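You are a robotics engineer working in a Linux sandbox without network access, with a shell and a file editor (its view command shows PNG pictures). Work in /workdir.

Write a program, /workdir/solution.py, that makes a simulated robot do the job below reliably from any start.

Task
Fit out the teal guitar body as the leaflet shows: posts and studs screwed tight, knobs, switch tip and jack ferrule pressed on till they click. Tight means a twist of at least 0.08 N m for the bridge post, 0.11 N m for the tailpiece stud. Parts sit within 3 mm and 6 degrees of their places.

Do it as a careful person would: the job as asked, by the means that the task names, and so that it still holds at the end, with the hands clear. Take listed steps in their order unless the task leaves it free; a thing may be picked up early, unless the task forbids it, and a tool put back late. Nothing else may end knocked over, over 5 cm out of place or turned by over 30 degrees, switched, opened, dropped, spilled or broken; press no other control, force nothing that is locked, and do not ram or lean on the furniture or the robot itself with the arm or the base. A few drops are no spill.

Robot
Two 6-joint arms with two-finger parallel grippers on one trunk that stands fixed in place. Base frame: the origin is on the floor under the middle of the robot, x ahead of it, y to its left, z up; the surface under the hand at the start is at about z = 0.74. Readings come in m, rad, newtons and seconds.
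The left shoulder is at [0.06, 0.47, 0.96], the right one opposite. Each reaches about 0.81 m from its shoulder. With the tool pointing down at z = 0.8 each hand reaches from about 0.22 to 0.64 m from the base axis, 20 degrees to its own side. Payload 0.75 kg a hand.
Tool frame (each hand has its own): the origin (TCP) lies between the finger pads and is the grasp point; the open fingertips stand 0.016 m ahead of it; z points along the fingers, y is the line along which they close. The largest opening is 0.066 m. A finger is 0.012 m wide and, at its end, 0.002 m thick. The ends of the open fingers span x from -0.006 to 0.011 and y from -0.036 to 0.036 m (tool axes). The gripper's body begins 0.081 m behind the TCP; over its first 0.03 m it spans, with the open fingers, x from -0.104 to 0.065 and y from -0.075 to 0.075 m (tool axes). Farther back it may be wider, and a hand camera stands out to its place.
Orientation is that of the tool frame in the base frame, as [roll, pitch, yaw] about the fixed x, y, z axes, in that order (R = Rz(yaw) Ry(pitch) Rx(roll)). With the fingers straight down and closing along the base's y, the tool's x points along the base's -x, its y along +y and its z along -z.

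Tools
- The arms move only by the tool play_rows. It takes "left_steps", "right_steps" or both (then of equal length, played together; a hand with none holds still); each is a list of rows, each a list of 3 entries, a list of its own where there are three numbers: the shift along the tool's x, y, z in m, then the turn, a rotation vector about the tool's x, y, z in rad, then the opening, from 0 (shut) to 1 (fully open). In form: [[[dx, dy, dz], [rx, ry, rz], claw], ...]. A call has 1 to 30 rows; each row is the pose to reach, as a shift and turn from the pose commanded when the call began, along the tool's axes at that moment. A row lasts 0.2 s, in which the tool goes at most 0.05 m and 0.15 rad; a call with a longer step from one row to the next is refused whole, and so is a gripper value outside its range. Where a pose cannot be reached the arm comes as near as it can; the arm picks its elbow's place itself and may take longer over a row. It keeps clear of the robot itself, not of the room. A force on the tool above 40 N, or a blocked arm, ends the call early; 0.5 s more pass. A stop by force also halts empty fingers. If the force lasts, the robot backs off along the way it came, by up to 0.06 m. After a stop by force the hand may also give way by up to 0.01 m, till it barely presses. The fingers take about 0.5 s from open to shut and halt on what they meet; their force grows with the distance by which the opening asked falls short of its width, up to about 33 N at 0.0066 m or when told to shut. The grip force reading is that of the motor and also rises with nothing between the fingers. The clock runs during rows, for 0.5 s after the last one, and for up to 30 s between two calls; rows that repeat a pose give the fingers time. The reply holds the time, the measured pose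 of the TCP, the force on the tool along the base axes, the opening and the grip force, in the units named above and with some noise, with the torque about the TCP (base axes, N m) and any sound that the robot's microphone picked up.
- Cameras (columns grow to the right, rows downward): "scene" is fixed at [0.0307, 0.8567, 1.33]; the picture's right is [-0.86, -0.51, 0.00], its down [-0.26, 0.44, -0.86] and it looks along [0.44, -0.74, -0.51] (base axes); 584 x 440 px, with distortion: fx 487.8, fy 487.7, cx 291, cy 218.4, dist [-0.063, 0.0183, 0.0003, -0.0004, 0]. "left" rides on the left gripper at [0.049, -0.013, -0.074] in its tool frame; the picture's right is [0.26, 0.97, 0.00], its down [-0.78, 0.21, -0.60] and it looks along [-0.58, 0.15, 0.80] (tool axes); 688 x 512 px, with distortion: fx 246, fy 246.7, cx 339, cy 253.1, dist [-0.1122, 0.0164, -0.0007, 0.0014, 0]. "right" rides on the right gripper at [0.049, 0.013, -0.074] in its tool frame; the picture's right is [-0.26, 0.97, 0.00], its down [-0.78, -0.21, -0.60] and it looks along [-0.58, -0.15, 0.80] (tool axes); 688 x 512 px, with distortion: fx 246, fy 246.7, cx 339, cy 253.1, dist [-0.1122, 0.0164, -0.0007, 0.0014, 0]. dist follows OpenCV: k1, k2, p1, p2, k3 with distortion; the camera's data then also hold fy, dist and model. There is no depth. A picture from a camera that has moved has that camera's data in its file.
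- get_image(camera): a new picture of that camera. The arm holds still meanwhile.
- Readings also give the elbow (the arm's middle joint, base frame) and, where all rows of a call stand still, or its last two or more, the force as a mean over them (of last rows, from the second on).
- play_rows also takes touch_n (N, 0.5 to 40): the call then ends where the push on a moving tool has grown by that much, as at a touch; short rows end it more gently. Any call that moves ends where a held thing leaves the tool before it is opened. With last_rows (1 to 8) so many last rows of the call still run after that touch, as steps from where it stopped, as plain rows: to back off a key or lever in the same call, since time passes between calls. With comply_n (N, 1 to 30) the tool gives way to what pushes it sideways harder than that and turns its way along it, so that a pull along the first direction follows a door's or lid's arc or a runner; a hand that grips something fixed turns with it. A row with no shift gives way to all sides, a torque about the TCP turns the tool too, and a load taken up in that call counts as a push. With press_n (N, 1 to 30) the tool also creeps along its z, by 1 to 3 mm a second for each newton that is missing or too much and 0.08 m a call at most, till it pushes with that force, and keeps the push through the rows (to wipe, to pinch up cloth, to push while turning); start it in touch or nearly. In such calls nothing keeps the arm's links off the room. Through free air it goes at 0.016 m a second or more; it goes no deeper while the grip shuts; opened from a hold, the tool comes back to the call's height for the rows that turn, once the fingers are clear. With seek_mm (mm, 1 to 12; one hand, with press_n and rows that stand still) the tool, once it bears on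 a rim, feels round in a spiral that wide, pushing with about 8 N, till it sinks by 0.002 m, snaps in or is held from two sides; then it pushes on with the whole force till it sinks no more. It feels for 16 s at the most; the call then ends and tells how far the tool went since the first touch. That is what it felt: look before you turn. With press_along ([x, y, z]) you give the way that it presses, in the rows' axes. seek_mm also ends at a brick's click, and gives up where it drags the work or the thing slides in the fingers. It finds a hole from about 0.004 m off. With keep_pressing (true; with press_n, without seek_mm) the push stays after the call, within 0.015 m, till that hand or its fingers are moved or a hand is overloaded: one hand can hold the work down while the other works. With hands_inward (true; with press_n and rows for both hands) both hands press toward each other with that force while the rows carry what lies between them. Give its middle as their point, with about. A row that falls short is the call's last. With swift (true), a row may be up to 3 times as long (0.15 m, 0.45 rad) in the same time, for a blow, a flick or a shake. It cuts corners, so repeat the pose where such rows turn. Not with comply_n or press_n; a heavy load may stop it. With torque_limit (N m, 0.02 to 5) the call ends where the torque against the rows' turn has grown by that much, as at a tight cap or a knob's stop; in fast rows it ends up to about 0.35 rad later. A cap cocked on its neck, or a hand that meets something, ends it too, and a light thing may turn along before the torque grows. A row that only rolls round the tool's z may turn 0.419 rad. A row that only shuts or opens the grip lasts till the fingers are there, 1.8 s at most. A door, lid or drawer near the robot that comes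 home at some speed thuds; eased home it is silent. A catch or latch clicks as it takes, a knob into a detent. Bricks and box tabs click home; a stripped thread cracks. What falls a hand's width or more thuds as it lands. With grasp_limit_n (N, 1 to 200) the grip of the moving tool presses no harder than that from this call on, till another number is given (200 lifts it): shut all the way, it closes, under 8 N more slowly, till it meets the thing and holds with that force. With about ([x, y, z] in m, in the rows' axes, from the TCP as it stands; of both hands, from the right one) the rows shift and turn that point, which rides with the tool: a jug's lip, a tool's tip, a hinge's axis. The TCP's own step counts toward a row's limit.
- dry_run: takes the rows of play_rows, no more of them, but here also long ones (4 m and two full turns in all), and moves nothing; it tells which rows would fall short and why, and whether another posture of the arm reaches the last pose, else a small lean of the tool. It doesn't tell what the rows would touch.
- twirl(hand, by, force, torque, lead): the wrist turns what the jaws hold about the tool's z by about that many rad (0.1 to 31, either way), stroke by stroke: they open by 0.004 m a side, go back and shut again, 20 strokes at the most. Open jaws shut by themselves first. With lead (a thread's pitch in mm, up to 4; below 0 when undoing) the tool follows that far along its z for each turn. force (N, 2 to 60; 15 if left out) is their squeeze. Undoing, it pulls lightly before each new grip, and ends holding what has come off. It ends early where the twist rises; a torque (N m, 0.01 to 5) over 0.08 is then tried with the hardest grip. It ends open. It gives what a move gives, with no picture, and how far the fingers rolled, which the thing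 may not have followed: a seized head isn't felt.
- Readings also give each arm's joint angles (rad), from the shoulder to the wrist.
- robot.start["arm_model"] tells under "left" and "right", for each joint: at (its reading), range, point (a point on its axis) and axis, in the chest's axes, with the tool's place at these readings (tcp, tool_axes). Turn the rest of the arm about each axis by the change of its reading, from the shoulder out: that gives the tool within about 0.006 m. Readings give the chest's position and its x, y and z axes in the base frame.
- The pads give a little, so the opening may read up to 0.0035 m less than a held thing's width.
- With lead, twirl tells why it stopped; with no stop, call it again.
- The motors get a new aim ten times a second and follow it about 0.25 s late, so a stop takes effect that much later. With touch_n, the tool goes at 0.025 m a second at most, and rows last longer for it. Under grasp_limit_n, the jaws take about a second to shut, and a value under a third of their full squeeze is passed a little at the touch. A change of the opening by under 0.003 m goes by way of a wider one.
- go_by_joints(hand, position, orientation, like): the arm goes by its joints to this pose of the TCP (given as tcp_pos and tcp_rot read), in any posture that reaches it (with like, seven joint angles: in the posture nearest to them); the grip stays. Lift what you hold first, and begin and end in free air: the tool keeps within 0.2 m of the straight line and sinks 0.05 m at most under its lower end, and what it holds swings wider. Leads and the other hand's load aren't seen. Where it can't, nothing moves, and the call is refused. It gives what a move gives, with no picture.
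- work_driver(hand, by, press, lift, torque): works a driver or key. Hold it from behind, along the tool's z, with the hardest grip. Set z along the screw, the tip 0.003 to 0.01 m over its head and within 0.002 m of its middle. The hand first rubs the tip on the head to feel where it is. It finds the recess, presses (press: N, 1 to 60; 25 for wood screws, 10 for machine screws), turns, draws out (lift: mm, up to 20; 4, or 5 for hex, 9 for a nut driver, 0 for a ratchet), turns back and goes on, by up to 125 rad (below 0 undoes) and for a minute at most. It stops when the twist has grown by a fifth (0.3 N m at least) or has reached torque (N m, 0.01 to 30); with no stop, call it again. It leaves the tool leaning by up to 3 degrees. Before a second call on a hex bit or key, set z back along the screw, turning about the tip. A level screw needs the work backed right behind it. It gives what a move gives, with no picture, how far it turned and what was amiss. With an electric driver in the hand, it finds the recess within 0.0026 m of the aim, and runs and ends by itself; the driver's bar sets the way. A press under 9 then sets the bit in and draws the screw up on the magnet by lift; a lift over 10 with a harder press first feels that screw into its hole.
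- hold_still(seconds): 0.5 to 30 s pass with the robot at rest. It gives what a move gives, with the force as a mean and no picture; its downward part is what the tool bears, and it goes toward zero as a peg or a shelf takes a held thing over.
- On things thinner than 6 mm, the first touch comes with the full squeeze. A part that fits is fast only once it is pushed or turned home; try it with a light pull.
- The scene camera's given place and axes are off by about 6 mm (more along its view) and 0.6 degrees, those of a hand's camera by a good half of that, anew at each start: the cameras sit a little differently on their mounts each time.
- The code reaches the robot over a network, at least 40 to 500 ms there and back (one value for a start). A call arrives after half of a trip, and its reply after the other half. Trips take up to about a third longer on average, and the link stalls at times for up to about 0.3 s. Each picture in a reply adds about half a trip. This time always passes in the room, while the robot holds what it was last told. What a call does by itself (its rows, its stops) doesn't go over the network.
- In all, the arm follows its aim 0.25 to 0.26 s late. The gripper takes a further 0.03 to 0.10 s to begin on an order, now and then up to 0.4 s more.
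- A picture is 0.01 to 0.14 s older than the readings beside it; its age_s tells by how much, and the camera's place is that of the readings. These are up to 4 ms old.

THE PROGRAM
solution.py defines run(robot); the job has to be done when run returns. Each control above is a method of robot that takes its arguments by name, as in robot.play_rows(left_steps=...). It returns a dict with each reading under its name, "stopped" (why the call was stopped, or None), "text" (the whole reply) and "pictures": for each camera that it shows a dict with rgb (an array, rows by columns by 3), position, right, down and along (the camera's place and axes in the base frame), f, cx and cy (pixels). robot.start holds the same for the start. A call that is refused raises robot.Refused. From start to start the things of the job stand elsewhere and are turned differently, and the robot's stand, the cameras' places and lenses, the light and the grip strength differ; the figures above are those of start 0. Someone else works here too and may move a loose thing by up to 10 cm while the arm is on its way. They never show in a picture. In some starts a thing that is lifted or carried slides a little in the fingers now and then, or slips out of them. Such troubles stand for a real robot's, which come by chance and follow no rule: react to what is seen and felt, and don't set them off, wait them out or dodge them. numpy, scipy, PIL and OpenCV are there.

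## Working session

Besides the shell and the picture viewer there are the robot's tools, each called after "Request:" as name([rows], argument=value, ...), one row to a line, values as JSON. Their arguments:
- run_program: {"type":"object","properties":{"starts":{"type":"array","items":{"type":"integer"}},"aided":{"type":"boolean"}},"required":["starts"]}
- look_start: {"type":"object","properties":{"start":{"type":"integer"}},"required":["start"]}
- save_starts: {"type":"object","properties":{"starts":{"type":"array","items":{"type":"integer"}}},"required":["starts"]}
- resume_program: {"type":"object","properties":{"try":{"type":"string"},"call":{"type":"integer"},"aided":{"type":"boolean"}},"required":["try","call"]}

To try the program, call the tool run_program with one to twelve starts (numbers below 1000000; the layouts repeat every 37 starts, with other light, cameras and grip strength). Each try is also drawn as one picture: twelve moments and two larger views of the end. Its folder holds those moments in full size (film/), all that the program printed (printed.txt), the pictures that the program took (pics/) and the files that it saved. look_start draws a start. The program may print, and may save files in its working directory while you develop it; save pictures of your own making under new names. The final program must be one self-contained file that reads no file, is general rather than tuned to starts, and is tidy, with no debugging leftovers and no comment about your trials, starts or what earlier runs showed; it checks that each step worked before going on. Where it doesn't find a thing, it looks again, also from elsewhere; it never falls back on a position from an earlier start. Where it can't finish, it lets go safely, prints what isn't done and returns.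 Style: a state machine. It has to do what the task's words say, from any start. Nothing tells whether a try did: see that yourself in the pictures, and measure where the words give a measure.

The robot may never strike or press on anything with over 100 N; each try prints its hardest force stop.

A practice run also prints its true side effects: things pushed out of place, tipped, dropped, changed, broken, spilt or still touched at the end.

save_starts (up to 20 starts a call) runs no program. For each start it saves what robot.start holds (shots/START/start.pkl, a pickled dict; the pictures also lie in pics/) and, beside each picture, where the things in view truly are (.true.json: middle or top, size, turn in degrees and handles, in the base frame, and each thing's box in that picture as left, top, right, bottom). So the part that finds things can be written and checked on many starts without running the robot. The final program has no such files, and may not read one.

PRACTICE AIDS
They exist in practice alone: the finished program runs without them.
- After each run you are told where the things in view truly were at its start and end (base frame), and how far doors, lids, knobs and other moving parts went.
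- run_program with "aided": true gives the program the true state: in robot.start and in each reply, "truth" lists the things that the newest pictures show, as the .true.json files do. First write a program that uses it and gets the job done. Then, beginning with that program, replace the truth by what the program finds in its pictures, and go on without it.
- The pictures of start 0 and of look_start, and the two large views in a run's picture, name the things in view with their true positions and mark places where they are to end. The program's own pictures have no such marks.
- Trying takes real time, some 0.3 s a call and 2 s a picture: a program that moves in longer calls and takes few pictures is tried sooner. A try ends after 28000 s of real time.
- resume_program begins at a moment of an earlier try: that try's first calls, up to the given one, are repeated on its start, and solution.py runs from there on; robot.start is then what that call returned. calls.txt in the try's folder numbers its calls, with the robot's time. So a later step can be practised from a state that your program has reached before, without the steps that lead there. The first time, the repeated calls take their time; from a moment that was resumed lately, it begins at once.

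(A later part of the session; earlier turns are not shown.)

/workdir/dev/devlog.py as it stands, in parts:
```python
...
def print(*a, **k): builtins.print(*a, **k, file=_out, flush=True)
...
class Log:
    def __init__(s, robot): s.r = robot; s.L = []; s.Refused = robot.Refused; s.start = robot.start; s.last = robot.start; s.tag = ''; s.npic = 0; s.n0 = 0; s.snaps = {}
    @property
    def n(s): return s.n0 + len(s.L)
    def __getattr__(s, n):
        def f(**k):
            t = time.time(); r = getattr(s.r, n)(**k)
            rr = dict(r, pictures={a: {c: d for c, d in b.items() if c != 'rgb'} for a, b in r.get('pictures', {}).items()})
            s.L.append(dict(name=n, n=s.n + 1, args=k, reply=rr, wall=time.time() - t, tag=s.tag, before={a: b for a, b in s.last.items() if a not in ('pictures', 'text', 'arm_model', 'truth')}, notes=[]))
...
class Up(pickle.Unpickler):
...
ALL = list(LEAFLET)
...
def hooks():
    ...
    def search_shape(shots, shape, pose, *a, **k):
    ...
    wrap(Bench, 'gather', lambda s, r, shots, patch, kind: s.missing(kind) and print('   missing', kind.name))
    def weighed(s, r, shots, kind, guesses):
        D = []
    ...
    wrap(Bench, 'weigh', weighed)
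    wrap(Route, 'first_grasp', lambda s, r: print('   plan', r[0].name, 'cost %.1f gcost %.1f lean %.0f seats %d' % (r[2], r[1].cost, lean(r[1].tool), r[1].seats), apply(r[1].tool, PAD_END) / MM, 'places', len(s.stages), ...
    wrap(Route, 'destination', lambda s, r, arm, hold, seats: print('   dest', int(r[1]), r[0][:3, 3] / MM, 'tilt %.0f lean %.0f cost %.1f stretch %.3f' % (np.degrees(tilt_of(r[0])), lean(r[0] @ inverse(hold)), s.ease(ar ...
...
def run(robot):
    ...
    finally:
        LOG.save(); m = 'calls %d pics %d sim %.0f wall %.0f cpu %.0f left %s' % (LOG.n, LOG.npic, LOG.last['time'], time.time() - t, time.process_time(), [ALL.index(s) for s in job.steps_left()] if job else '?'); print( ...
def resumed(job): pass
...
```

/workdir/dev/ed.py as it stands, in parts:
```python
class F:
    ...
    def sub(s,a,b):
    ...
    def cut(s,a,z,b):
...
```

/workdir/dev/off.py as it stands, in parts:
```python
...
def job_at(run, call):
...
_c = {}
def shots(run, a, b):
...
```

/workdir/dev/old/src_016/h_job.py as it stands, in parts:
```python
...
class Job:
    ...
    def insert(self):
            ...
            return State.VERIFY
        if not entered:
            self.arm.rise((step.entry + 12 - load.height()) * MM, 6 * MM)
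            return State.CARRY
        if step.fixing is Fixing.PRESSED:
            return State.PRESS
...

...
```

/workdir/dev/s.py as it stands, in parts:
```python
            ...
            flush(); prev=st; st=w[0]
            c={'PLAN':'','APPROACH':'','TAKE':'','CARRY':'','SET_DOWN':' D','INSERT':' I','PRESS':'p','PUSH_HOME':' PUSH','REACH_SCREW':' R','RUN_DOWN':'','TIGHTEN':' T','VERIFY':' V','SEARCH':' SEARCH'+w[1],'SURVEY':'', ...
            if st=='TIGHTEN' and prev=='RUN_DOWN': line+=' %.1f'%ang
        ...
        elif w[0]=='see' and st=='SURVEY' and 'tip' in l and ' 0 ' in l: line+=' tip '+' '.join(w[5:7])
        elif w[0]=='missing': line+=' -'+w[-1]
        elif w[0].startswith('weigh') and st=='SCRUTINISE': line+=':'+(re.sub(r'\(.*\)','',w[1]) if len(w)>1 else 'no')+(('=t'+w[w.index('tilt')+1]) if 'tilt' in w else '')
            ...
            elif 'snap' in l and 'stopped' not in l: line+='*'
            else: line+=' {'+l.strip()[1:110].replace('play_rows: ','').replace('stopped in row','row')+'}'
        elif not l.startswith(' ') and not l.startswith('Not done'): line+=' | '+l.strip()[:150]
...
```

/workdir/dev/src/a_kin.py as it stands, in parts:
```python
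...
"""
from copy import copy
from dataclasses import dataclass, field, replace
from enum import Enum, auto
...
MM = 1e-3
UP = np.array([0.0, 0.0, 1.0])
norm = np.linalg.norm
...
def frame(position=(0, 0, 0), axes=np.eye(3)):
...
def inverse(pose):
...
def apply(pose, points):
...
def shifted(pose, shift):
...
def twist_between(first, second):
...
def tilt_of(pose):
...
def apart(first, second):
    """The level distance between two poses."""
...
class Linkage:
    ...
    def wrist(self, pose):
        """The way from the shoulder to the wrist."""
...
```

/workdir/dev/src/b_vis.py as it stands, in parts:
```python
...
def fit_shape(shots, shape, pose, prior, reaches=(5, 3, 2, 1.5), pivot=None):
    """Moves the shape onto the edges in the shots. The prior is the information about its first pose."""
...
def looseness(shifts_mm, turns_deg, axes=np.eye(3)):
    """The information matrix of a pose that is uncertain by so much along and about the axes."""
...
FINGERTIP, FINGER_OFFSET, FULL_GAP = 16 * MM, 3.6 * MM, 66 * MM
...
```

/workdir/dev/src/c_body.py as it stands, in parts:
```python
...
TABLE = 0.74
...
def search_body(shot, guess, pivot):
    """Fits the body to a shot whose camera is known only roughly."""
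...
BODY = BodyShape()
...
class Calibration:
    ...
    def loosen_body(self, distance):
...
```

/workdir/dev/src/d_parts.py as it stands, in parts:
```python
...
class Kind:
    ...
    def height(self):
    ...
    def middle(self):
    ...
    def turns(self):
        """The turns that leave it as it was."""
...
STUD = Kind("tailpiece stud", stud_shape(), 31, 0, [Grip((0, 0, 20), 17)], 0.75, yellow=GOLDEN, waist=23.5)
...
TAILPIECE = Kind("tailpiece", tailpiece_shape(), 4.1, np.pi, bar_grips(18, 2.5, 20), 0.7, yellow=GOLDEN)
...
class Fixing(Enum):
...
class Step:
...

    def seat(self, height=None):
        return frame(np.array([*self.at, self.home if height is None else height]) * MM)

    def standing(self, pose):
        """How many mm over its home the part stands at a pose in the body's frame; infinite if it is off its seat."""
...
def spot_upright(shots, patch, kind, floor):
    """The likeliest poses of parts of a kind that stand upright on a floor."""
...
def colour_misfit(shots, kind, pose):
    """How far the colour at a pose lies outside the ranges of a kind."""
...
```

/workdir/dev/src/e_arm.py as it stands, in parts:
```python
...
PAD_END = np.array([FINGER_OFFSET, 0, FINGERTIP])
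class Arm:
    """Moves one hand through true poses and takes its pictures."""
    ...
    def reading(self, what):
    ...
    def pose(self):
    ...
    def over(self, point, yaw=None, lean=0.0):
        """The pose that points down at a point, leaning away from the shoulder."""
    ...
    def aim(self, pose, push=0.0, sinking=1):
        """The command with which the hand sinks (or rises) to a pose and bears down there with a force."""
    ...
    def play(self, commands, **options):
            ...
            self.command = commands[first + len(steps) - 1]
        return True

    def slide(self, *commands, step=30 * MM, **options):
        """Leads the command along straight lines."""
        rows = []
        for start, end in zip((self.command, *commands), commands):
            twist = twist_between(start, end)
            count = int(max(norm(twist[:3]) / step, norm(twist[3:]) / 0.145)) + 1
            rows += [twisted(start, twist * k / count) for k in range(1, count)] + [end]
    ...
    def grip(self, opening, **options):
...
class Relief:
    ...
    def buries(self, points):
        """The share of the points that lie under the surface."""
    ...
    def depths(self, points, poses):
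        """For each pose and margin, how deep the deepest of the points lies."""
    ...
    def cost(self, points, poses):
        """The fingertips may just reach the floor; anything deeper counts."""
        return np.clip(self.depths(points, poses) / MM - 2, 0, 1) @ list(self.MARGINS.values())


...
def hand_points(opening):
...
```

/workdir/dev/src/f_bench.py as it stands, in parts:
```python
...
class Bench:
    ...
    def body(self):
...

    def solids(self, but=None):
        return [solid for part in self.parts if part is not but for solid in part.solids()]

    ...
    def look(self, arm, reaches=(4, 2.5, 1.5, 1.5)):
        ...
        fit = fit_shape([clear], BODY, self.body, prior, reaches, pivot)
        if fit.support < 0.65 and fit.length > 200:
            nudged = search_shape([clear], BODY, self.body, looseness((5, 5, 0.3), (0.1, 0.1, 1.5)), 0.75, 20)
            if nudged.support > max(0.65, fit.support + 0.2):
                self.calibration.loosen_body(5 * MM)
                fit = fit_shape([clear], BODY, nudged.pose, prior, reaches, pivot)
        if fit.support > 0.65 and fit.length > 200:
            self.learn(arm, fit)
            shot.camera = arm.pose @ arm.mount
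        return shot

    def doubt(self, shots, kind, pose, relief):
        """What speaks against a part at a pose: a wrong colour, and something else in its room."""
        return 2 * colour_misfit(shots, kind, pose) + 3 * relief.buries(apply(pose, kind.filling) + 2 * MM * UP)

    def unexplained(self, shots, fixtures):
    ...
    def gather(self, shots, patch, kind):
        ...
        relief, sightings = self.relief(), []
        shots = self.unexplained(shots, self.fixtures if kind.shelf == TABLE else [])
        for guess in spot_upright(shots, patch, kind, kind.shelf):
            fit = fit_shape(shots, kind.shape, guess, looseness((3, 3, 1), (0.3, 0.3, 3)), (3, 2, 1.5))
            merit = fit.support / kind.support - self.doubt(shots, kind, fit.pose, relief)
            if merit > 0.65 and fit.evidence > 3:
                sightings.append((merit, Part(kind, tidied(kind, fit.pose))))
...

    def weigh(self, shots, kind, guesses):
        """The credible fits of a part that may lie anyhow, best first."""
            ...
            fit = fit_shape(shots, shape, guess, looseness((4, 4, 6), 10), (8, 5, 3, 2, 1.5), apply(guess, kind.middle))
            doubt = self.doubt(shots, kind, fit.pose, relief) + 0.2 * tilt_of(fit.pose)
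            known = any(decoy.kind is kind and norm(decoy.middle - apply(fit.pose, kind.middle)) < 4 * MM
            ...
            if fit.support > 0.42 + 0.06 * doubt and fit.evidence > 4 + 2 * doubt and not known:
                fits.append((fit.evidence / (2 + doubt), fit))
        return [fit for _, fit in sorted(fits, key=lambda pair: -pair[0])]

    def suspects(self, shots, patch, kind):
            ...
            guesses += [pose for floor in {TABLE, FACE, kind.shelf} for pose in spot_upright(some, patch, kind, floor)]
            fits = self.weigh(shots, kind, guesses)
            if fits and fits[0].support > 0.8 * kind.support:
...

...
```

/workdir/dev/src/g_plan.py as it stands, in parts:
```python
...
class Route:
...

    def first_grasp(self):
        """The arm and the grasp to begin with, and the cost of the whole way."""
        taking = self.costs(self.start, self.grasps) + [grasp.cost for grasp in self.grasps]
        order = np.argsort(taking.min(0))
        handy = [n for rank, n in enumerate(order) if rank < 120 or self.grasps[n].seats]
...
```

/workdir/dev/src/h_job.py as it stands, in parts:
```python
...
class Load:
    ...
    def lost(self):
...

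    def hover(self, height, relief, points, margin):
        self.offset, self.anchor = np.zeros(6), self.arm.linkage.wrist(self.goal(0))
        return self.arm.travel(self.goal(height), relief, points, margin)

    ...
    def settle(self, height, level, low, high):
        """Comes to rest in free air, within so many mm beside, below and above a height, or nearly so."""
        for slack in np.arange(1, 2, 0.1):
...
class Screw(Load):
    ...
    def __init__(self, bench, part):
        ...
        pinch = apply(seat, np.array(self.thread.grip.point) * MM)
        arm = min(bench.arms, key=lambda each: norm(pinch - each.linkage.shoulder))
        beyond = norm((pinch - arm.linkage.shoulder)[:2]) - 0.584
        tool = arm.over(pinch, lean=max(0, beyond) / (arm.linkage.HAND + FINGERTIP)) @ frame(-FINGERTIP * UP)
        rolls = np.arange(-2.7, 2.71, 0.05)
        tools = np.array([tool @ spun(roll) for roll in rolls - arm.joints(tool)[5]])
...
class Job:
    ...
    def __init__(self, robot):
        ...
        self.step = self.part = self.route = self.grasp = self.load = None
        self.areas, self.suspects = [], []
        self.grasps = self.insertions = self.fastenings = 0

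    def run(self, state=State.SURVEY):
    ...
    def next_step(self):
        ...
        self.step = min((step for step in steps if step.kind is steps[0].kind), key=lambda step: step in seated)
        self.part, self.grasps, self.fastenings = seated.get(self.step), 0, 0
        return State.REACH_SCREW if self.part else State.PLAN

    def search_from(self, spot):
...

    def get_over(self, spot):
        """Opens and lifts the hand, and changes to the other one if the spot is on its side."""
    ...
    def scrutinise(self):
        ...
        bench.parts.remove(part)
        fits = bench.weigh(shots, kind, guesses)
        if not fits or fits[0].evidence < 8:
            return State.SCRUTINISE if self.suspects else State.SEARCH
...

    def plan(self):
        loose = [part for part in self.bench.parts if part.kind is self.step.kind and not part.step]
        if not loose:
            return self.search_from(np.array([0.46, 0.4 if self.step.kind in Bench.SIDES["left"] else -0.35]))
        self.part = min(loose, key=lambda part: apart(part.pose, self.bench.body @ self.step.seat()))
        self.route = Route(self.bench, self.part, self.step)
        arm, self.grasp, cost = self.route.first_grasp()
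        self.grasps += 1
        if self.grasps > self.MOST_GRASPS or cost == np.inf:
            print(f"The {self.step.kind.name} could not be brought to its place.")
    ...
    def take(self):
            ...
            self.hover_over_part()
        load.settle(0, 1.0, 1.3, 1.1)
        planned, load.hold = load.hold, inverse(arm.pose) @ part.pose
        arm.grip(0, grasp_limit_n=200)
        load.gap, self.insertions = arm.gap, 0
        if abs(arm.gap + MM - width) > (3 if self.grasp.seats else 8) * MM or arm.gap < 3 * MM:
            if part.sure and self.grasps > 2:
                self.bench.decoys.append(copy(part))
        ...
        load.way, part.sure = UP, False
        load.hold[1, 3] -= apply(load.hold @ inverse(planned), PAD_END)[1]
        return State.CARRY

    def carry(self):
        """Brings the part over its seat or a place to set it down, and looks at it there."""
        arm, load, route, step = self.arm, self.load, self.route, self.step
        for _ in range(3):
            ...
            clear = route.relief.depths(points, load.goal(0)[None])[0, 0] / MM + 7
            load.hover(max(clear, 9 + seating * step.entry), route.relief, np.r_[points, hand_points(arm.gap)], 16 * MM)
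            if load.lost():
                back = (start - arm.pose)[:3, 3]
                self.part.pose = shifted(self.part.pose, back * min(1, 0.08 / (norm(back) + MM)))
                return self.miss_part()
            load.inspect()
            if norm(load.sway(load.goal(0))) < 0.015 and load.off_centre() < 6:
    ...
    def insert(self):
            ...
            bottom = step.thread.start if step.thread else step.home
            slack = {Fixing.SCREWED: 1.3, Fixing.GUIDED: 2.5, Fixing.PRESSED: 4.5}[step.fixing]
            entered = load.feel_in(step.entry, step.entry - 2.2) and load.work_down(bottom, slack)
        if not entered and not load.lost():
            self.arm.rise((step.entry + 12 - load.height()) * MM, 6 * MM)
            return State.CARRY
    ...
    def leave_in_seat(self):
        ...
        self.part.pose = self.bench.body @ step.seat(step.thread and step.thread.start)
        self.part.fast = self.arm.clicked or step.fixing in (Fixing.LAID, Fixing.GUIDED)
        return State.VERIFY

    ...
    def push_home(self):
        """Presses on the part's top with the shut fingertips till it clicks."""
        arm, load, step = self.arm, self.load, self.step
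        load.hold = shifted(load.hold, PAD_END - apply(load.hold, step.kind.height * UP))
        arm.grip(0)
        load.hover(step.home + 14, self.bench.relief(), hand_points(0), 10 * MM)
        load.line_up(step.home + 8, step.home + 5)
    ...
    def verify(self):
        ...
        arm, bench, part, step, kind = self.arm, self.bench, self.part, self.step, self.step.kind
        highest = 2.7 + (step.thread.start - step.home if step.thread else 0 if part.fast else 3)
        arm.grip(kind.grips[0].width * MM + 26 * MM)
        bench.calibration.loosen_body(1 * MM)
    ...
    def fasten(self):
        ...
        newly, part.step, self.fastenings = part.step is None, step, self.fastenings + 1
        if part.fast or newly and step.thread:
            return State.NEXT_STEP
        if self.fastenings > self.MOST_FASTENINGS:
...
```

```bash
cd /workdir/dev && cp -r src old/src_020 && cat ed.py && cat > e1.py <<'E'
from ed import *
with F('f') as f:
    f.cut('        if fit.support < 0.65 and fit.length > 200:\n','        if fit.support > 0.65 and fit.length > 200:\n','''        if fit.support < 0.65 and fit.length > 200:
            moved = search_shape([clear], BODY, self.body, looseness((5, 5, 0.3), (0.1, 0.1, 1.5)), 0.75, 20)
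            if moved.support < 0.5:
                moved = search_body(clear, self.body, pivot)
            if moved.support > max(0.7, fit.support + 0.2) and moved.length > 200:
                self.calibration.loosen_body(5 * MM + apart(moved.pose, self.body))
                fit = fit_shape([clear], BODY, moved.pose, prior, reaches, pivot)
''')
    f.sub('''        return 2 * colour_misfit(shots, kind, pose) + 3 * relief.buries(apply(pose, kind.filling) + 2 * MM * UP)
''','''        buried = relief.buries(apply(pose, kind.filling) + 2 * MM * UP)
        return 2 * colour_misfit(shots, kind, pose) + 2 * buried + 8 * buried ** 2
''')
    f.cut('        shots = self.unexplained(shots, self.fixtures if kind.shelf == TABLE else [])\n','            fit = fit_shape(shots, kind.shape, guess, looseness((3, 3, 1)','''        rest = self.unexplained(shots, self.fixtures if kind.shelf == TABLE else [])
        for guess in spot_upright(rest, patch, kind, kind.shelf) + spot_upright(shots, patch, kind, kind.shelf):
''')
    f.sub('if merit > 0.65 and fit.evidence > 3:','if merit > 0.7 and fit.length > 60:')
    f.sub('def weigh(self, shots, kind, guesses):','def weigh(self, shots, kind, guesses, evidence):')
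    f.cut('            doubt = self.doubt(shots, kind, fit.pose, relief) + 0.2','                fits.append((fit.evidence / (2','''            middle = apply(fit.pose, kind.middle)[None]
            perched = relief.buries(middle + UP * (self.floors(middle) + MM - middle[0, 2]))
            doubt = self.doubt(shots, kind, fit.pose, relief) + 0.2 * tilt_of(fit.pose) + 1.2 * perched
            known = any(decoy.kind is kind and norm(decoy.middle - middle) < 4 * MM
                        and decoy.pose[:3, 2] @ fit.pose[:3, 2] > 0.9 for decoy in self.decoys)
            if fit.support > 0.39 + 0.07 * doubt and fit.evidence > evidence + 2 * doubt and not known:
''')
    f.sub('fits = self.weigh(shots, kind, guesses)','fits = self.weigh(shots, kind, guesses, 2.8)')
    f.sub('''    def solids(self, but=None):
        return [solid for part''','''    def reach(self, point):
        """The nearer arm, and a pose that points at a point as steeply as that arm can."""
        arm = min(self.arms, key=lambda each: norm(point - each.linkage.shoulder))
        beyond = norm((point - arm.linkage.shoulder)[:2]) - 0.584
        return arm, arm.over(point, lean=max(0, beyond) / (arm.linkage.HAND + FINGERTIP))

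    def solids(self, but=None):
        return [solid for part''')
with F('h') as f:
    f.cut('        arm = min(bench.arms, key=lambda each: norm(pinch','        rolls = np.arange','''        arm, tool = bench.reach(pinch)
        tool = tool @ frame(-FINGERTIP * UP)
''')
    f.sub('''                return True
        return False

    def stir(''','''                return True
            if self.arm.reading("contact_force")[2] > 18:
                self.offset[2] = 0
                self.sink(self.height() + 0.5)
                break
        return False

    def stir(''')
    f.sub('''or nearly so."""''','''or as near as it can."""''')
    f.sub('''        fits = bench.weigh(shots, kind, guesses)
        if not fits or fits[0].evidence < 8:''','''        fits = bench.weigh(shots, kind, guesses, 3.6)
        if not fits:''')
    f.sub('''        self.route = Route(self.bench, self.part, self.step)
''','''        if self.part.sure and self.step.standing(inverse(self.bench.body) @ self.part.pose) < self.step.leeway:
            self.part.sure = False
            return State.VERIFY
        self.route = Route(self.bench, self.part, self.step)
''')
    f.sub('''            slack = {Fixing.SCREWED: 1.3, Fixing.GUIDED: 2.5, Fixing.PRESSED: 4.5}[step.fixing]
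''','''            slack = {Fixing.SCREWED: 1, Fixing.GUIDED: 1.7, Fixing.PRESSED: 3.7}[step.fixing] + 0.8 * self.insertions
''')
    f.sub('''        self.part.fast = self.arm.clicked or step.fixing in (Fixing.LAID, Fixing.GUIDED)
''','''        self.part.fast = step.fixing is Fixing.PRESSED and self.arm.clicked
''')
    f.cut('''        arm, load, step = self.arm, self.load, self.step
        load.hold = shifted(load.hold, PAD_END''','''        arm.grip(0)
        load.hover(step.home + 14''','''        step, seat = self.step, self.bench.body @ self.step.seat()
        arm, tool = self.bench.reach(apply(seat, step.kind.height * UP))
        self.use(arm)
        self.load = load = Load(self.bench, arm, self.part, frame(PAD_END) @ inverse(tool) @ seat)
        load.target, arm.clicked = step.seat(0), False
''')
    f.sub('''        highest = 2.7 + (step.thread.start - step.home if step.thread else 0 if part.fast else 3)
''','''        highest = 2.7 if part.fast and not step.thread else step.leeway
''')
    f.sub('''        if part.fast or newly and step.thread:
''','''        part.fast = part.fast or step.fixing in (Fixing.LAID, Fixing.GUIDED)
        if part.fast or newly and step.thread:
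''')
with F('d') as f:
    f.sub('''    def seat(self, height=None):''','''    @property
    def leeway(self):
        """How many mm over its home a part may seem to stand that is in its seat but not fast yet."""
        return 2.7 + (self.thread.start - self.home if self.thread else 5 * (self.fixing is Fixing.PRESSED))

    def seat(self, height=None):''')
E
python3 e1.py; sed -i 's/def weighed(s, r, shots, kind, guesses):/def weighed(s, r, shots, kind, guesses, ev):/' devlog.py; python3 build.py
grep -n 'fit#' /workdir/runs/020_start6/out.txt | awk '$3<0.3' | head -30 | cut -c1-30 | tr '\n' ' '
```

```text
class F:
    def __init__(s,n):
        import glob; s.p=glob.glob('/workdir/dev/src/%s*.py'%n)[0] if len(n)==1 else n; s.s=open(s.p).read()
    def sub(s,a,b):
        assert s.s.count(a)>=1,a
        s.s=s.s.replace(a,b); return s
    def cut(s,a,z,b):
        i=s.s.index(a); j=s.s.index(z,i) if z else len(s.s); s.s=s.s[:i]+b+s.s[j:]; return s
    def __enter__(s): return s
    def __exit__(s,t,*a):
        if t is None: open(s.p,'w').write(s.s)
180:   fit#401 0.22 [-6.1  8.3 186:   fit#404 0.12 [-1.2 -2.  191:   fit#406 0.10 [-0.3  3.6 203:   fit#414 0.05 [-0.8 -1.3 210:   fit#421 0.10 [ 6.   0.3 211:   fit#425 0.10 [ 1.6 -1.  212:   fit#429 0.09 [ 5.5 -5.2 213:   fit#433 0.09 [ 5.4  1.3 216:   fit#438 0.09 [ 5.7  0.  217:   fit#442 0.09 [-0.1 -0.1 218:   fit#446 0.08 [ 4.8 -4.5 224:   fit#448 0.07 [ 5.4 -3.4 238:   fit#457 0.08 [ 1.8  1.6 243:   fit#459 0.07 [-0.3 -1.1 249:   fit#465 0.14 [-1.6 11.1 250:   fit#469 0.19 [-0.3 11.1 251:   fit#473 0.12 [-4.7  9.2 252:   fit#477 0.09 [ 1.4 -5.7 255:   fit#482 0.17 [ 0.1 11.5 256:   fit#486 0.13 [-4.9  9.9 257:   fit#490 0.12 [ 6.3  3.1 263:   fit#492 0.06 [0.7 0.6 0 278:   fit#503 0.09 [1.4 0.9 0 283:   fit#505 0.08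 [ 1.5 -0.6 288:   fit#507 0.09 [ 0.3  5.2 301:   fit#516 0.26 [-3.9  8.4 306:   fit#518 0.09 [-1.1  4.1 313:   fit#525 0.11 [ 4.6 -3.5 314:   fit#529 0.14 [ 0.1  6.9 315:   fit#533 0.08 [-0.9 -2.2 
```

```bash
cd /workdir/dev && cat > q.py <<'E'
from off import *
import off
run='020_start6'; shots(run,0,1); L,out=off._c[run]
for n in (401,404,406,414,421,425,442,448,457,492,503,518):
    S=shot_at(out,n); c=out[n][2]; t=time.time()
    f=search_body(S,c['body'],c['T'][:3,3]); print(n,'%.2f L%d'%(f.support,f.length),twist_between(c['body'],f.pose)*[1e3,1e3,1e3,57,57,57],'%.1fs'%(time.time()-t))
E
python3 q.py
```

```text
401 0.30 L941 [-11.72   6.53  -7.71  -4.49  -9.49   9.92] 3.0s
404 0.32 L935 [-33.4   16.85  -6.31  -4.23  -8.25  12.24] 3.4s
406 0.40 L1021 [-49.98  19.11  -2.16  -0.54  -1.03  11.79] 2.8s
414 0.25 L948 [-64.4    4.23 -13.12  -5.11  -2.03  11.65] 2.8s
421 0.91 L1297 [-71.75  11.39  -0.48   0.06   0.06  12.32] 1.6s
425 0.92 L1236 [-71.77  11.49  -0.25   0.05   0.03  12.28] 1.6s
442 0.86 L1320 [-71.48  11.85  -0.03  -0.    -0.11  12.34] 1.8s
448 0.83 L897 [-71.02  11.45   1.05  -0.06  -0.1   12.35] 1.6s
457 0.71 L1041 [-74.08   6.46  -0.02   0.01   0.02  11.84] 3.2s
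492 0.82 L857 [-72.5    3.96  -0.07   0.04  -0.03  11.04] 1.8s
503 0.26 L947 [-72.01  -2.37 -12.23  -4.51  -2.75  12.26] 3.2s
518 0.24 L861 [-65.95  -0.9   -6.37   1.06  -1.24  16.8 ] 3.2s
```

```bash
cd /workdir/dev && cat > q.py <<'E'
from off import *
import off
for run in ('017_start3','017_start4','018_start1','020_start2','020_start8'):
    shots(run,0,1); L,out=off._c[run]
    for n,(l,p,c) in out.items():
        if l['tag']=='CARRY' and any(x.get('kind')=='tailpiece stud' for x in l['notes']):
            job=job_at(run,n); b=job.bench
            tp=[p for p in b.parts if p.kind is TAILPIECE][0]
            if apart(c['T'],tp.pose)>.09: continue
            f=b.examine([shot_at(out,n)],tp); print(run,n,'%.2f L%d'%(f.support,f.length),twist_between(tp.pose,f.pose)*[1e3,1e3,1e3,57,57,57],tp.step.standing(inverse(b.body)@f.pose))
E
python3 q.py; grep -n "def apart" -A3 src/a_kin.py
```

```text
017_start3 264 0.55 L654 [-1.29 -0.29  1.51  1.73  1.87 -0.91] 1.5009113215458583
017_start3 266 0.68 L382 [-2.43 -1.32  3.45  3.35  0.98 -0.18] inf
017_start3 297 0.63 L435 [-1.35  1.68 -2.02  2.19  0.25  1.5 ] -2.033721845227137
017_start3 299 0.51 L662 [-0.88  0.62  0.42  0.12  0.76  2.42] 0.44000339324027327
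017_start3 308 0.55 L686 [-0.55  0.11  0.57  0.04  0.23  1.23] 0.5946255687343484
017_start3 328 0.69 L507 [-0.54 -0.6   1.14  0.35  0.21  1.27] 1.1684694157984452
017_start4 287 0.71 L481 [-1.64 -0.75  1.83 -0.2   0.02  0.75] 1.8262976984075436
017_start4 335 0.58 L330 [-0.9  -0.69  0.79 -0.    0.12  0.03] 0.7865109230666889
017_start4 337 0.70 L260 [-0.93 -0.76  0.66 -0.05  0.13 -0.01] 0.6589736762612598
018_start1 244 0.68 L494 [ 1.35  1.55 -3.83 13.04 -2.58 -0.09] inf
018_start1 263 0.65 L431 [-1.07 -0.5   0.73 -0.06  0.2  -0.  ] 0.7308905857366577
020_start2 396 0.68 L328 [-0.5  -0.2   0.01  0.16  0.34  0.15] 0.006135478438465923
020_start2 470 0.68 L275 [-1.2   0.4   0.1  -0.21  0.27  0.86] 0.10307223353997907
020_start8 402 0.78 L349 [-0.28 -0.31  0.85  0.86 -0.35  0.11] 0.8443079586753516
020_start8 627 0.68 L331 [-0.04  0.59 -1.42  1.2   0.28 -0.28] -1.4194189467490632
020_start8 636 0.64 L290 [ 0.45  1.07 -1.48  1.19  0.15 -0.93] -1.4768666001322064
020_start8 639 0.85 L83 [-0.39 -0.18 -0.53  0.35  0.22 -1.63] -0.5256721058668175
99:def apart(first, second):
100-    """The level distance between two poses."""
101-    return norm(first[:2, 3] - second[:2, 3])
102-
```

```bash
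cd /workdir/dev && cat > e1.py <<'E'
from ed import *
with F('a') as f:
    f.sub('from copy import copy\n','from collections import Counter\nfrom copy import copy\n')
with F('h') as f:
    f.sub('''        self.grasps = self.insertions = self.fastenings = 0
''','''        self.grasps, self.insertions, self.fastenings = Counter(), 0, 0
''')
    f.sub('''        self.part, self.grasps, self.fastenings = seated.get(self.step), 0, 0
        return State.REACH_SCREW if self.part else State.PLAN
''','''        self.part, self.fastenings = seated.get(self.step), 0
        if not self.part:
            return State.PLAN
        return State.REACH_SCREW if self.step.thread else self.miss_part()
''')
    f.sub('''    def get_over(self, spot):''','''    def note_mishap(self):
        """The tailpiece lies loose till its studs are in, so it has to be checked again after a mishap with one."""
        for part in self.bench.parts:
            if part.kind is TAILPIECE and self.step.kind is STUD:
                part.fast = False

    def get_over(self, spot):''')
    f.sub('''    def plan(self):
''','''    def plan(self):
        """Chooses a part for the step, the arm and the grasp."""
        if self.steps_left()[0].kind is not self.step.kind:
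            return State.NEXT_STEP
''')
    f.sub('''        self.grasps += 1
        if self.grasps > self.MOST_GRASPS or''','''        self.grasps[self.step] += 1
        if self.grasps[self.step] > self.MOST_GRASPS or''')
    f.sub('if part.sure and self.grasps > 2:','if part.sure and self.grasps[self.step] > 2:')
    f.sub('''        load.hold[1, 3] -= apply(load.hold @ inverse(planned), PAD_END)[1]
        return State.CARRY
''','''        load.hold[1, 3] -= apply(load.hold @ inverse(planned), PAD_END)[1]
        if part.kind is TAILPIECE and any(other.kind is STUD and other.step for other in self.bench.parts):
            load.head_for(min(self.step.seat(0) @ part.kind.turns, key=lambda seat: norm(seat - load.target)))
            return State.INSERT     # it hangs on one stud, and is slid back rather than lifted
        return State.CARRY
''')
    f.sub('''    def hover(self, height, relief, points, margin):
        self.offset, self.anchor = np.zeros(6), self.arm.linkage.wrist(self.goal(0))
''','''    def head_for(self, target):
        self.target, self.offset = target, np.zeros(6)
        self.anchor = self.arm.linkage.wrist(self.goal(0))

    def hover(self, height, relief, points, margin):
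        self.head_for(self.target)
''')
    f.sub('''            load.hover(max(clear, 9 + seating * step.entry), route.relief, np.r_[points, hand_points(arm.gap)], 16 * MM)
            if load.lost():
                back = (start - arm.pose)[:3, 3]
                self.part.pose = shifted(self.part.pose, back * min(1, 0.08 / (norm(back) + MM)))
                return self.miss_part()
''','''            points = np.r_[points, hand_points(arm.gap)]
            arrived = load.hover(max(clear, 9 + seating * step.entry), route.relief, points, 16 * MM)
            back = (start - arm.pose)[:3, 3]
            if load.lost():
                self.note_mishap()
                self.part.pose = shifted(self.part.pose, back * min(1, 0.08 / (norm(back) + MM)))
                return self.miss_part()
            if not arrived and norm(back[:2]) < 30 * MM:    # it is caught where it was taken
                arm.slide(arm.aim(shifted(arm.pose, back * UP)), step=5 * MM)
                load.let_go()
                return self.miss_part()
''')
    f.sub('''        if not entered and not load.lost():
''','''        if not entered:
            self.note_mishap()
        if not entered and not load.lost():
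''')
E
python3 e1.py; python3 build.py; cat y20.py | head -40
```

```text
# ---- experiment: drop parts near the body's rim and photograph them
def _drops(job):
    bench = job.bench; job.survey(); dice = np.random.default_rng(int(abs(bench.body[1, 3]) * 1e5))
    order = [0, 2, 3, 5, 6, 7, 8, 10, 11, 12, 13, 14, 16]; used = []
    for n in order:
        job.step = ALL[n]; job.part = job.last_seen = None; job.grasps = job.searches = 0; st = State.PLAN
        print('STEP', n, job.step.kind.name, '#%d t0' % LOG.n)
        while st not in (State.CARRY, State.WITHDRAW) and job.searches < 2: st = getattr(job, st.name.lower())()
        if st is not State.CARRY: continue
        arm, load, kind = job.arm, job.load, job.step.kind
        rim = apply(bench.body, BODY.rim * MM); best = None
        for _ in range(400):
            p = rim[dice.integers(len(rim))] + np.r_[dice.normal(size=2) * (0.006 if kind.period else 0.02), 0]
            if p[0] > 0.5 or norm((p - arm.linkage.shoulder)[:2]) > 0.57: continue
            d = min([norm((p - u)[:2]) for u in used] + [1])
            if best is None or d > best[0]: best = d, p
        p = best[1]
        pose = frame(p, rot_z(yaw_of(job.part.pose) + dice.normal() * .3)); lean_ = rot(np.r_[dice.normal(size=2) * (.15 if kind.period else .3), 0])
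        t2 = frame(p, lean_ @ pose[:3, :3]); t2 = shifted(t2, UP * (FACE - apply(t2, kind.shape.corners)[:, 2].min()))
        if arm.strain(t2 @ inverse(load.hold)) < 5: pose = t2
        load.target = inverse(bench.body) @ pose
        points = apply(load.hold, kind.shape.corners)
        load.hover(22, job.route.relief, np.r_[points, hand_points(arm.gap)], 16 * MM)
        arm.grip(FULL_GAP); arm.call('hold_still', seconds=2)
        bench.parts.remove(job.part); before = LOG.n; blob = snap(job)
        job.views_around(p[:2]); name = {'silver pickup': 'neck pickup', 'black pickup': 'bridge pickup', 'pickguard': 'white pickguard', **TN}.get(kind.name, kind.name)
        T = [t for l in LOG.L[before - LOG.n:] for t in l['reply'].get('truth') or [] if t['name'] == name and all(norm(t['centre'][:2] - q.middle[:2]) > .02 for q in bench.parts if q.kind is kind)]
        t = min(T, key=lambda t: norm(t['centre'] - p)) if T else None
        print('DROP', kind.name, p / MM, t); LOG.note(drop=kind.name, first=before, truth=t, job=blob)
        c = np.array(t['centre']) if t else p; used.append(c)
        bench.fixtures.append(np.r_[c + around(kind.radius + 3 * MM), c + around(kind.radius) + UP * (t['foot_top_z'][1] - c[2] if t else .02)])
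        LOG.save()
    job.park(job.arm)
Job.run = _drops
```

```bash
cd /workdir/dev && cat > e1.py <<'E'
from ed import *
with F('e') as f:
    f.sub('''        return np.clip(self.depths(points, poses) / MM - 2, 0, 1) @ list(self.MARGINS.values())
''','''        depths = np.maximum(self.depths(points, poses) / MM - 2, 0)
        return np.minimum(depths, 1) @ list(self.MARGINS.values()) + depths[:, 0]
''')
with F('g') as f:
    f.sub('''    def first_grasp(self):
        """The arm and the grasp to begin with, and the cost of the whole way."""
        taking = self.costs(self.start, self.grasps) + [grasp.cost for grasp in self.grasps]
''','''    def first_grasp(self, fumbles):
        """The arm and the grasp to begin with, unlike the tool poses that have failed, and the cost of the whole way."""
        taking = self.costs(self.start, self.grasps) + [grasp.cost for grasp in self.grasps]
        tools = self.start @ self.kind.turns[:, None] @ np.array([grasp.tool for grasp in self.grasps])
        for fumble in fumbles:
            taking += 8 * np.maximum(0, 1 - norm((tools - fumble) * (2, 2, 2, 70), axis=(2, 3))).max(0)
''')
with F('h') as f:
    f.sub('self.areas, self.suspects = [], []','self.areas, self.suspects, self.fumbles = [], [], []')
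    f.sub('self.route.first_grasp()','self.route.first_grasp(self.fumbles)')
    f.sub('''        load.settle(0, 1.0, 1.3, 1.1)
        planned, load.hold = load.hold, inverse(arm.pose) @ part.pose
''','''        settled = load.settle(0, 1.0, 1.3, 1.1)
        planned, load.hold = load.hold, inverse(arm.pose) @ part.pose
''')
    f.sub('''            if part.sure and self.grasps[self.step] > 2:
''','''            self.fumbles.append(part.pose @ inverse(planned))
            if part.sure and settled and arm.gap < 3 * MM and self.grasps[self.step] > 3:
''')
with F('devlog.py') as f:
    f.sub("'first_grasp', lambda s, r:","'first_grasp', lambda s, r, fu:")
    f.sub("cpu %.0f left %s' % (","cpu %.0f mem %d left %s' % (").sub("time.process_time(), [ALL","time.process_time(), __import__('resource').getrusage(0).ru_maxrss // 1024, [ALL")
with F('s.py') as f:
    f.sub("        elif w[0]=='missing'","        elif w[0]=='inject': line+=' @@'\n        elif w[0]=='missing'")
    f.sub("""            else: line+=' {'""","""            elif 'left the tool' in l: line+=' {SLIP%s}'%w[0][1:]
            elif 'passed its limit' in l: line+=' {F%s%s}'%(w[w.index('at')+1],w[0][1:])
            else: line+=' {'""")
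    f.sub("'SEARCH':' SEARCH'+w[1]","'SEARCH':' S'+w[1]")
E
python3 e1.py; cat > y21.py <<'E'

# ---- experiment: let parts fall during some carries
RATE = 0.14
def _inject():
    travel, play, state = Arm.travel, Arm.play, dict(on=False, dice=None, count=Counter())
    def my_travel(self, goal, *a):
        state['dice'] = state['dice'] or np.random.default_rng(int(abs(JOB.bench.body[1, 3]) * 1e7))
        state['on'] = LOG.tag == 'CARRY' and apart(goal, self.pose) > 0.05 and state['dice'].random() < RATE and state['count'][JOB.step] < 1
        return travel(self, goal, *a)
    def my_play(self, commands, **options):
        if not state['on']: return play(self, commands, **options)
        state['on'] = False; state['count'][JOB.step] += 1; k = int(state['dice'].integers(3, max(4, len(commands) - 3)))
        play(self, commands[:k]); self.opening = min(FULL_GAP, self.gap + 7 * MM); print('   inject', self.pose[:3, 3] / MM)
        play(self, commands[k:k + 2]); self.opening = 0; play(self, commands[k + 2:k + 3] + [commands[min(k + 2, len(commands) - 1)]] * 3)
        return False
    Arm.travel, Arm.play = my_travel, my_play
_inject()
E
python3 build.py y21.py
```

```text
(no output)
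```

Request:
run_program(starts=[0,5,7,9,10,11], aided=true)

```text
start 0: the program ran to its end; ended at 1547 s after 920 calls; force stops 0; side effects: none; picture: runs/021_start0/film.png
truly, at the start (base frame, m): neck pickup middle [0.672, -0.282, 0.752], turned 85.0 degrees; pickup ring middle [0.66, -0.418, 0.744], turned -6.0 degrees; bridge pickup middle [0.325, -0.337, 0.752], turned 70.0 degrees; pickup ring middle [0.433, -0.35, 0.744], turned -70.0 degrees; guitar bridge middle [0.449, -0.511, 0.746], turned 57.0 degrees; tailpiece middle [0.388, -0.26, 0.746], turned 102.0 degrees; white pickguard middle [0.581, 0.375, 0.758], turned -84.0 degrees; switch washer middle [0.5, 0.423, 0.757], turned -84.0 degrees; bridge post middle [0.501, -0.231, 0.754], turned 132.0 degrees; tailpiece stud middle [0.287, -0.253, 0.755], turned 60.0 degrees; bridge post middle [0.516, -0.389, 0.754], turned 56.0 degrees; tailpiece stud middle [0.349, -0.477, 0.755], turned 81.0 degrees; volume knob middle [0.272, 0.405, 0.747], turned -101.0 degrees; volume knob middle [0.416, 0.356, 0.747], turned -4.0 degrees; tone knob middle [0.755, 0.3, 0.747], turned 118.0 degrees; tone knob middle [0.369, 0.435, 0.747], turned -50.0 degrees
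truly, at the end (base frame, m): neck pickup middle [0.461, -0.058, 0.782], turned 90.0 degrees; pickup ring middle [0.461, -0.057, 0.788], turned -90.0 degrees; bridge pickup middle [0.461, 0.027, 0.782], turned -90.0 degrees; pickup ring middle [0.46, 0.028, 0.788], turned 90.0 degrees; guitar bridge middle [0.462, 0.08, 0.798], turned -90.0 degrees; tailpiece middle [0.46, 0.129, 0.79], turned -90.0 degrees; white pickguard middle [0.389, -0.025, 0.785], turned -90.0 degrees; switch washer middle [0.546, -0.106, 0.785], turned -128.0 degrees; bridge post middle [0.498, 0.081, 0.788], turned -176.0 degrees; bridge post middle [0.424, 0.081, 0.788], turned 68.0 degrees; volume knob middle [0.331, 0.117, 0.794], turned -121.0 degrees; volume knob middle [0.371, 0.088, 0.794], turned -34.0 degrees; tone knob middle [0.336, 0.178, 0.794], turned 28.0 degrees; tone knob middle [0.376, 0.161, 0.794], turned -96.0 degrees; switch tip middle [0.546, -0.106, 0.802], turned -135.0 degrees; jack ferrule middle [0.41, 0.215, 0.782], turned 19.0 degrees
calls 920 pics 131 sim 1547 wall 1357 cpu 219 mem 293 left []

start 5: the program ran to its end; ended at 1761 s after 1031 calls; force stops 0; side effects: none; picture: runs/021_start5/film.png
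truly, at the start (base frame, m): neck pickup middle [0.337, -0.193, 0.752], turned -91.0 degrees; pickup ring middle [0.578, -0.443, 0.744], turned -137.0 degrees; bridge pickup middle [0.723, -0.279, 0.752], turned 140.0 degrees; pickup ring middle [0.449, -0.194, 0.744], turned 93.0 degrees; guitar bridge middle [0.342, -0.297, 0.746], turned -12.0 degrees; tailpiece middle [0.325, -0.401, 0.746], turned 65.0 degrees; white pickguard middle [0.589, 0.431, 0.758], turned -91.0 degrees; switch washer middle [0.515, 0.488, 0.757], turned -91.0 degrees; bridge post middle [0.467, -0.301, 0.754], turned -109.0 degrees; tailpiece stud middle [0.492, -0.237, 0.755], turned 17.0 degrees; bridge post middle [0.286, -0.339, 0.754], turned 117.0 degrees; tailpiece stud middle [0.392, -0.311, 0.755], turned 44.0 degrees; volume knob middle [0.267, 0.166, 0.747], turned -99.0 degrees; volume knob middle [0.298, 0.401, 0.747], turned -133.0 degrees; tone knob middle [0.409, 0.565, 0.747], turned -150.0 degrees; tone knob middle [0.433, 0.517, 0.747], turned -12.0 degrees
truly, at the end (base frame, m): neck pickup middle [0.463, -0.009, 0.782], turned 91.0 degrees; pickup ring middle [0.463, -0.008, 0.788], turned 91.0 degrees; bridge pickup middle [0.461, 0.078, 0.782], turned 91.0 degrees; pickup ring middle [0.461, 0.077, 0.788], turned -89.0 degrees; guitar bridge middle [0.461, 0.13, 0.798], turned 91.0 degrees; tailpiece middle [0.46, 0.177, 0.79], turned 91.0 degrees; white pickguard middle [0.389, 0.024, 0.785], turned -89.0 degrees; switch washer middle [0.547, -0.057, 0.785], turned -109.0 degrees; bridge post middle [0.498, 0.13, 0.788], turned -51.0 degrees; tailpiece stud middle [0.501, 0.178, 0.788], turned 97.0 degrees; bridge post middle [0.424, 0.13, 0.788],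 turned 88.0 degrees; tailpiece stud middle [0.419, 0.177, 0.788], turned 105.0 degrees; volume knob middle [0.371, 0.136, 0.794], turned -113.0 degrees; volume knob middle [0.33, 0.166, 0.794], turned -162.0 degrees; tone knob middle [0.335, 0.227, 0.794], turned 151.0 degrees; tone knob middle [0.375, 0.209, 0.794], turned -56.0 degrees
calls 1031 pics 142 sim 1760 wall 1535 cpu 232 mem 290 left []

start 7: the program ran to its end; ended at 2429 s after 1128 calls; force stops 0; side effects: none; picture: runs/021_start7/film.png
truly, at the start (base frame, m): neck pickup middle [0.352, -0.235, 0.752], turned 92.0 degrees; pickup ring middle [0.743, -0.279, 0.744], turned 24.0 degrees; bridge pickup middle [0.33, -0.312, 0.752], turned -73.0 degrees; pickup ring middle [0.454, -0.265, 0.744], turned 117.0 degrees; guitar bridge middle [0.509, -0.383, 0.746], turned -160.0 degrees; tailpiece middle [0.362, -0.408, 0.746], turned -29.0 degrees; white pickguard middle [0.573, 0.374, 0.758], turned -90.0 degrees; switch washer middle [0.498, 0.43, 0.757], turned -90.0 degrees; bridge post middle [0.44, -0.491, 0.754], turned 89.0 degrees; tailpiece stud middle [0.412, -0.356, 0.755], turned 86.0 degrees; bridge post middle [0.601, -0.493, 0.754], turned 99.0 degrees; tailpiece stud middle [0.629, -0.332, 0.755], turned 136.0 degrees; volume knob middle [0.51, 0.556, 0.747], turned 12.0 degrees; volume knob middle [0.379, 0.35, 0.747], turned -125.0 degrees; tone knob middle [0.739, 0.309, 0.747], turned -170.0 degrees; tone knob middle [0.31, 0.399, 0.747], turned 131.0 degrees
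truly, at the end (base frame, m): neck pickup middle [0.457, -0.103, 0.782], turned 82.0 degrees; pickup ring middle [0.457, -0.103, 0.788], turned -98.0 degrees; bridge pickup middle [0.468, -0.018, 0.782], turned 82.0 degrees; pickup ring middle [0.468, -0.018, 0.788], turned -98.0 degrees; guitar bridge middle [0.475, 0.033, 0.798], turned 82.0 degrees; tailpiece middle [0.481, 0.082, 0.79], turned 82.0 degrees; white pickguard middle [0.39, -0.062, 0.785], turned -98.0 degrees; switch washer middle [0.534, -0.163, 0.785], turned -143.0 degrees; bridge post middle [0.439, 0.038, 0.788], turned 168.0 degrees; tailpiece stud middle [0.441, 0.087, 0.788], turned 138.0 degrees; bridge post middle [0.512, 0.029, 0.788], turned 134.0 degrees; tailpiece stud middle [0.523, 0.076, 0.788], turned -148.0 degrees; volume knob middle [0.352, 0.087, 0.794], turned -66.0 degrees; volume knob middle [0.387, 0.052, 0.794], turned -162.0 degrees; tone knob middle [0.365, 0.147, 0.794], turned 107.0 degrees; tone knob middle [0.402, 0.124, 0.794], turned 94.0 degrees
calls 1124 pics 176 sim 2429 wall 1948 cpu 377 mem 292 left []

start 9: the program ran to its end; ended at 1837 s after 962 calls; force stops 1, the hardest at 40 N; side effects: none; picture: runs/021_start9/film.png
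truly, at the start (base frame, m): neck pickup middle [0.35, -0.449, 0.752], turned -1.0 degrees; pickup ring middle [0.291, -0.345, 0.744], turned -21.0 degrees; bridge pickup middle [0.699, -0.231, 0.752], turned 100.0 degrees; pickup ring middle [0.441, -0.467, 0.744], turned -40.0 degrees; guitar bridge middle [0.302, -0.252, 0.746], turned 110.0 degrees; tailpiece middle [0.667, -0.354, 0.746], turned -126.0 degrees; white pickguard middle [0.552, 0.392, 0.758], turned -92.0 degrees; switch washer middle [0.478, 0.45, 0.757], turned -92.0 degrees; bridge post middle [0.623, -0.22, 0.754], turned 44.0 degrees; tailpiece stud middle [0.417, -0.368, 0.755], turned -142.0 degrees; bridge post middle [0.457, -0.297, 0.754], turned 100.0 degrees; tailpiece stud middle [0.453, -0.229, 0.755], turned -20.0 degrees; volume knob middle [0.294, 0.479, 0.747], turned 14.0 degrees; volume knob middle [0.405, 0.288, 0.747], turned -178.0 degrees; tone knob middle [0.344, 0.297, 0.747], turned 112.0 degrees; tone knob middle [0.297, 0.287, 0.747], turned -112.0 degrees
truly, at the end (base frame, m): neck pickup middle [0.399, -0.063, 0.782], turned -92.0 degrees; pickup ring middle [0.401, 0.022, 0.788], turned 88.0 degrees; bridge pickup middle [0.402, 0.022, 0.782], turned 88.0 degrees; pickup ring middle [0.399, -0.063, 0.788], turned -92.0 degrees; guitar bridge middle [0.403, 0.075, 0.798], turned 88.0 degrees; tailpiece middle [0.406, 0.123, 0.79], turned 88.0 degrees; white pickguard middle [0.328, -0.028, 0.785], turned -92.0 degrees; switch washer middle [0.482, -0.115, 0.785], turned -130.0 degrees; tailpiece stud middle [0.365, 0.125, 0.788], turned 171.0 degrees; bridge post middle [0.367, 0.076, 0.788], turned 174.0 degrees; tailpiece stud middle [0.447, 0.122,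 0.788], turned 58.0 degrees; volume knob middle [0.275, 0.117, 0.794], turned -47.0 degrees; volume knob middle [0.314, 0.085, 0.794], turned 147.0 degrees; tone knob middle [0.282, 0.177, 0.794], turned 133.0 degrees; tone knob middle [0.322, 0.158, 0.794], turned -129.0 degrees; switch tip middle [0.481, -0.116, 0.8], turned 88.0 degrees
calls 962 pics 138 sim 1837 wall 1492 cpu 200 mem 293 left []

start 10: the program ran to its end; ended at 2124 s after 1174 calls; force stops 0; side effects: none; picture: runs/021_start10/film.png
truly, at the start (base frame, m): neck pickup middle [0.443, -0.263, 0.752], turned -84.0 degrees; pickup ring middle [0.705, -0.275, 0.744], turned 175.0 degrees; bridge pickup middle [0.702, -0.38, 0.752], turned -173.0 degrees; pickup ring middle [0.444, -0.366, 0.744], turned -110.0 degrees; guitar bridge middle [0.417, -0.471, 0.746], turned 148.0 degrees; tailpiece middle [0.535, -0.464, 0.746], turned -109.0 degrees; white pickguard middle [0.562, 0.348, 0.758], turned -88.0 degrees; switch washer middle [0.484, 0.4, 0.757], turned -88.0 degrees; bridge post middle [0.342, -0.332, 0.754], turned 78.0 degrees; tailpiece stud middle [0.519, -0.278, 0.755], turned 154.0 degrees; bridge post middle [0.356, -0.374, 0.754], turned -132.0 degrees; tailpiece stud middle [0.334, -0.238, 0.755], turned -63.0 degrees; volume knob middle [0.407, 0.356, 0.747], turned -74.0 degrees; volume knob middle [0.262, 0.072, 0.747], turned -131.0 degrees; tone knob middle [0.657, 0.348, 0.747], turned -125.0 degrees; tone knob middle [0.712, 0.281, 0.747], turned -21.0 degrees
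truly, at the end (base frame, m): neck pickup middle [0.443, -0.263, 0.752], turned -84.0 degrees; pickup ring middle [0.705, -0.275, 0.744], turned 175.0 degrees; bridge pickup middle [0.702, -0.38, 0.752], turned -173.0 degrees; pickup ring middle [0.444, -0.366, 0.744], turned -110.0 degrees; guitar bridge middle [0.417, -0.471, 0.746], turned 148.0 degrees; tailpiece middle [0.462, 0.126, 0.79], turned 90.0 degrees; white pickguard middle [0.562, 0.348, 0.758], turned -88.0 degrees; switch washer middle [0.484, 0.4, 0.757], turned -88.0 degrees; bridge post middle [0.5, 0.078, 0.788], turned -38.0 degrees; tailpiece stud middle [0.36, -0.315, 0.749], turned 105.0 degrees; bridge post middle [0.426, 0.078, 0.788], turned -15.0 degrees; tailpiece stud middle [0.504, 0.126, 0.796], turned 13.0 degrees; volume knob middle [0.407, 0.356, 0.747], turned -74.0 degrees; volume knob middle [0.262, 0.072, 0.747], turned -131.0 degrees; tone knob middle [0.657, 0.348, 0.747], turned -125.0 degrees; tone knob middle [0.712, 0.281, 0.747], turned -21.0 degrees
calls 1174 pics 221 sim 2124 wall 1683 cpu 449 mem 289 left [3, 4, 5, 6, 7, 8, 9, 10, 11, 12, 13, 14, 15, 16, 17]

start 11: the program ran to its end; ended at 1689 s after 889 calls; force stops 0; side effects: none; picture: runs/021_start11/film.png
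truly, at the start (base frame, m): neck pickup middle [0.35, -0.4, 0.752], turned -163.0 degrees; pickup ring middle [0.472, -0.202, 0.744], turned -96.0 degrees; bridge pickup middle [0.57, -0.451, 0.752], turned -73.0 degrees; pickup ring middle [0.456, -0.306, 0.744], turned 112.0 degrees; guitar bridge middle [0.364, -0.214, 0.746], turned -71.0 degrees; tailpiece middle [0.669, -0.399, 0.746], turned -17.0 degrees; white pickguard middle [0.634, 0.442, 0.758], turned -97.0 degrees; switch washer middle [0.566, 0.506, 0.757], turned -97.0 degrees; bridge post middle [0.511, -0.391, 0.754], turned -141.0 degrees; tailpiece stud middle [0.278, -0.325, 0.755], turned -10.0 degrees; bridge post middle [0.498, -0.175, 0.754], turned 174.0 degrees; tailpiece stud middle [0.443, -0.229, 0.755], turned -49.0 degrees; volume knob middle [0.364, 0.429, 0.747], turned 73.0 degrees; volume knob middle [0.419, 0.428, 0.747], turned -139.0 degrees; tone knob middle [0.689, 0.286, 0.747], turned 42.0 degrees; tone knob middle [0.456, 0.56, 0.747], turned 105.0 degrees
truly, at the end (base frame, m): neck pickup middle [0.462, -0.008, 0.782], turned 90.0 degrees; pickup ring middle [0.462, 0.075, 0.788], turned 90.0 degrees; bridge pickup middle [0.462, 0.076, 0.782], turned 90.0 degrees; pickup ring middle [0.463, -0.008, 0.788], turned -90.0 degrees; guitar bridge middle [0.461, 0.13, 0.798], turned 90.0 degrees; tailpiece middle [0.461, 0.177, 0.79], turned 90.0 degrees; white pickguard middle [0.39, 0.023, 0.785], turned -90.0 degrees; switch washer middle [0.546, -0.059, 0.785], turned -116.0 degrees; bridge post middle [0.425, 0.129, 0.788], turned 13.0 degrees; bridge post middle [0.499, 0.129, 0.788], turned -159.0 degrees; tailpiece stud middle [0.503, 0.177, 0.788], turned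 16.0 degrees; volume knob middle [0.372, 0.136, 0.794], turned 43.0 degrees; volume knob middle [0.332, 0.166, 0.794], turned 175.0 degrees; tone knob middle [0.377, 0.209, 0.794], turned -24.0 degrees; tone knob middle [0.337, 0.227, 0.794], turned 45.0 degrees; switch tip middle [0.547, -0.058, 0.8], turned -68.0 degrees
calls 889 pics 116 sim 1688 wall 1327 cpu 154 mem 285 left []
```

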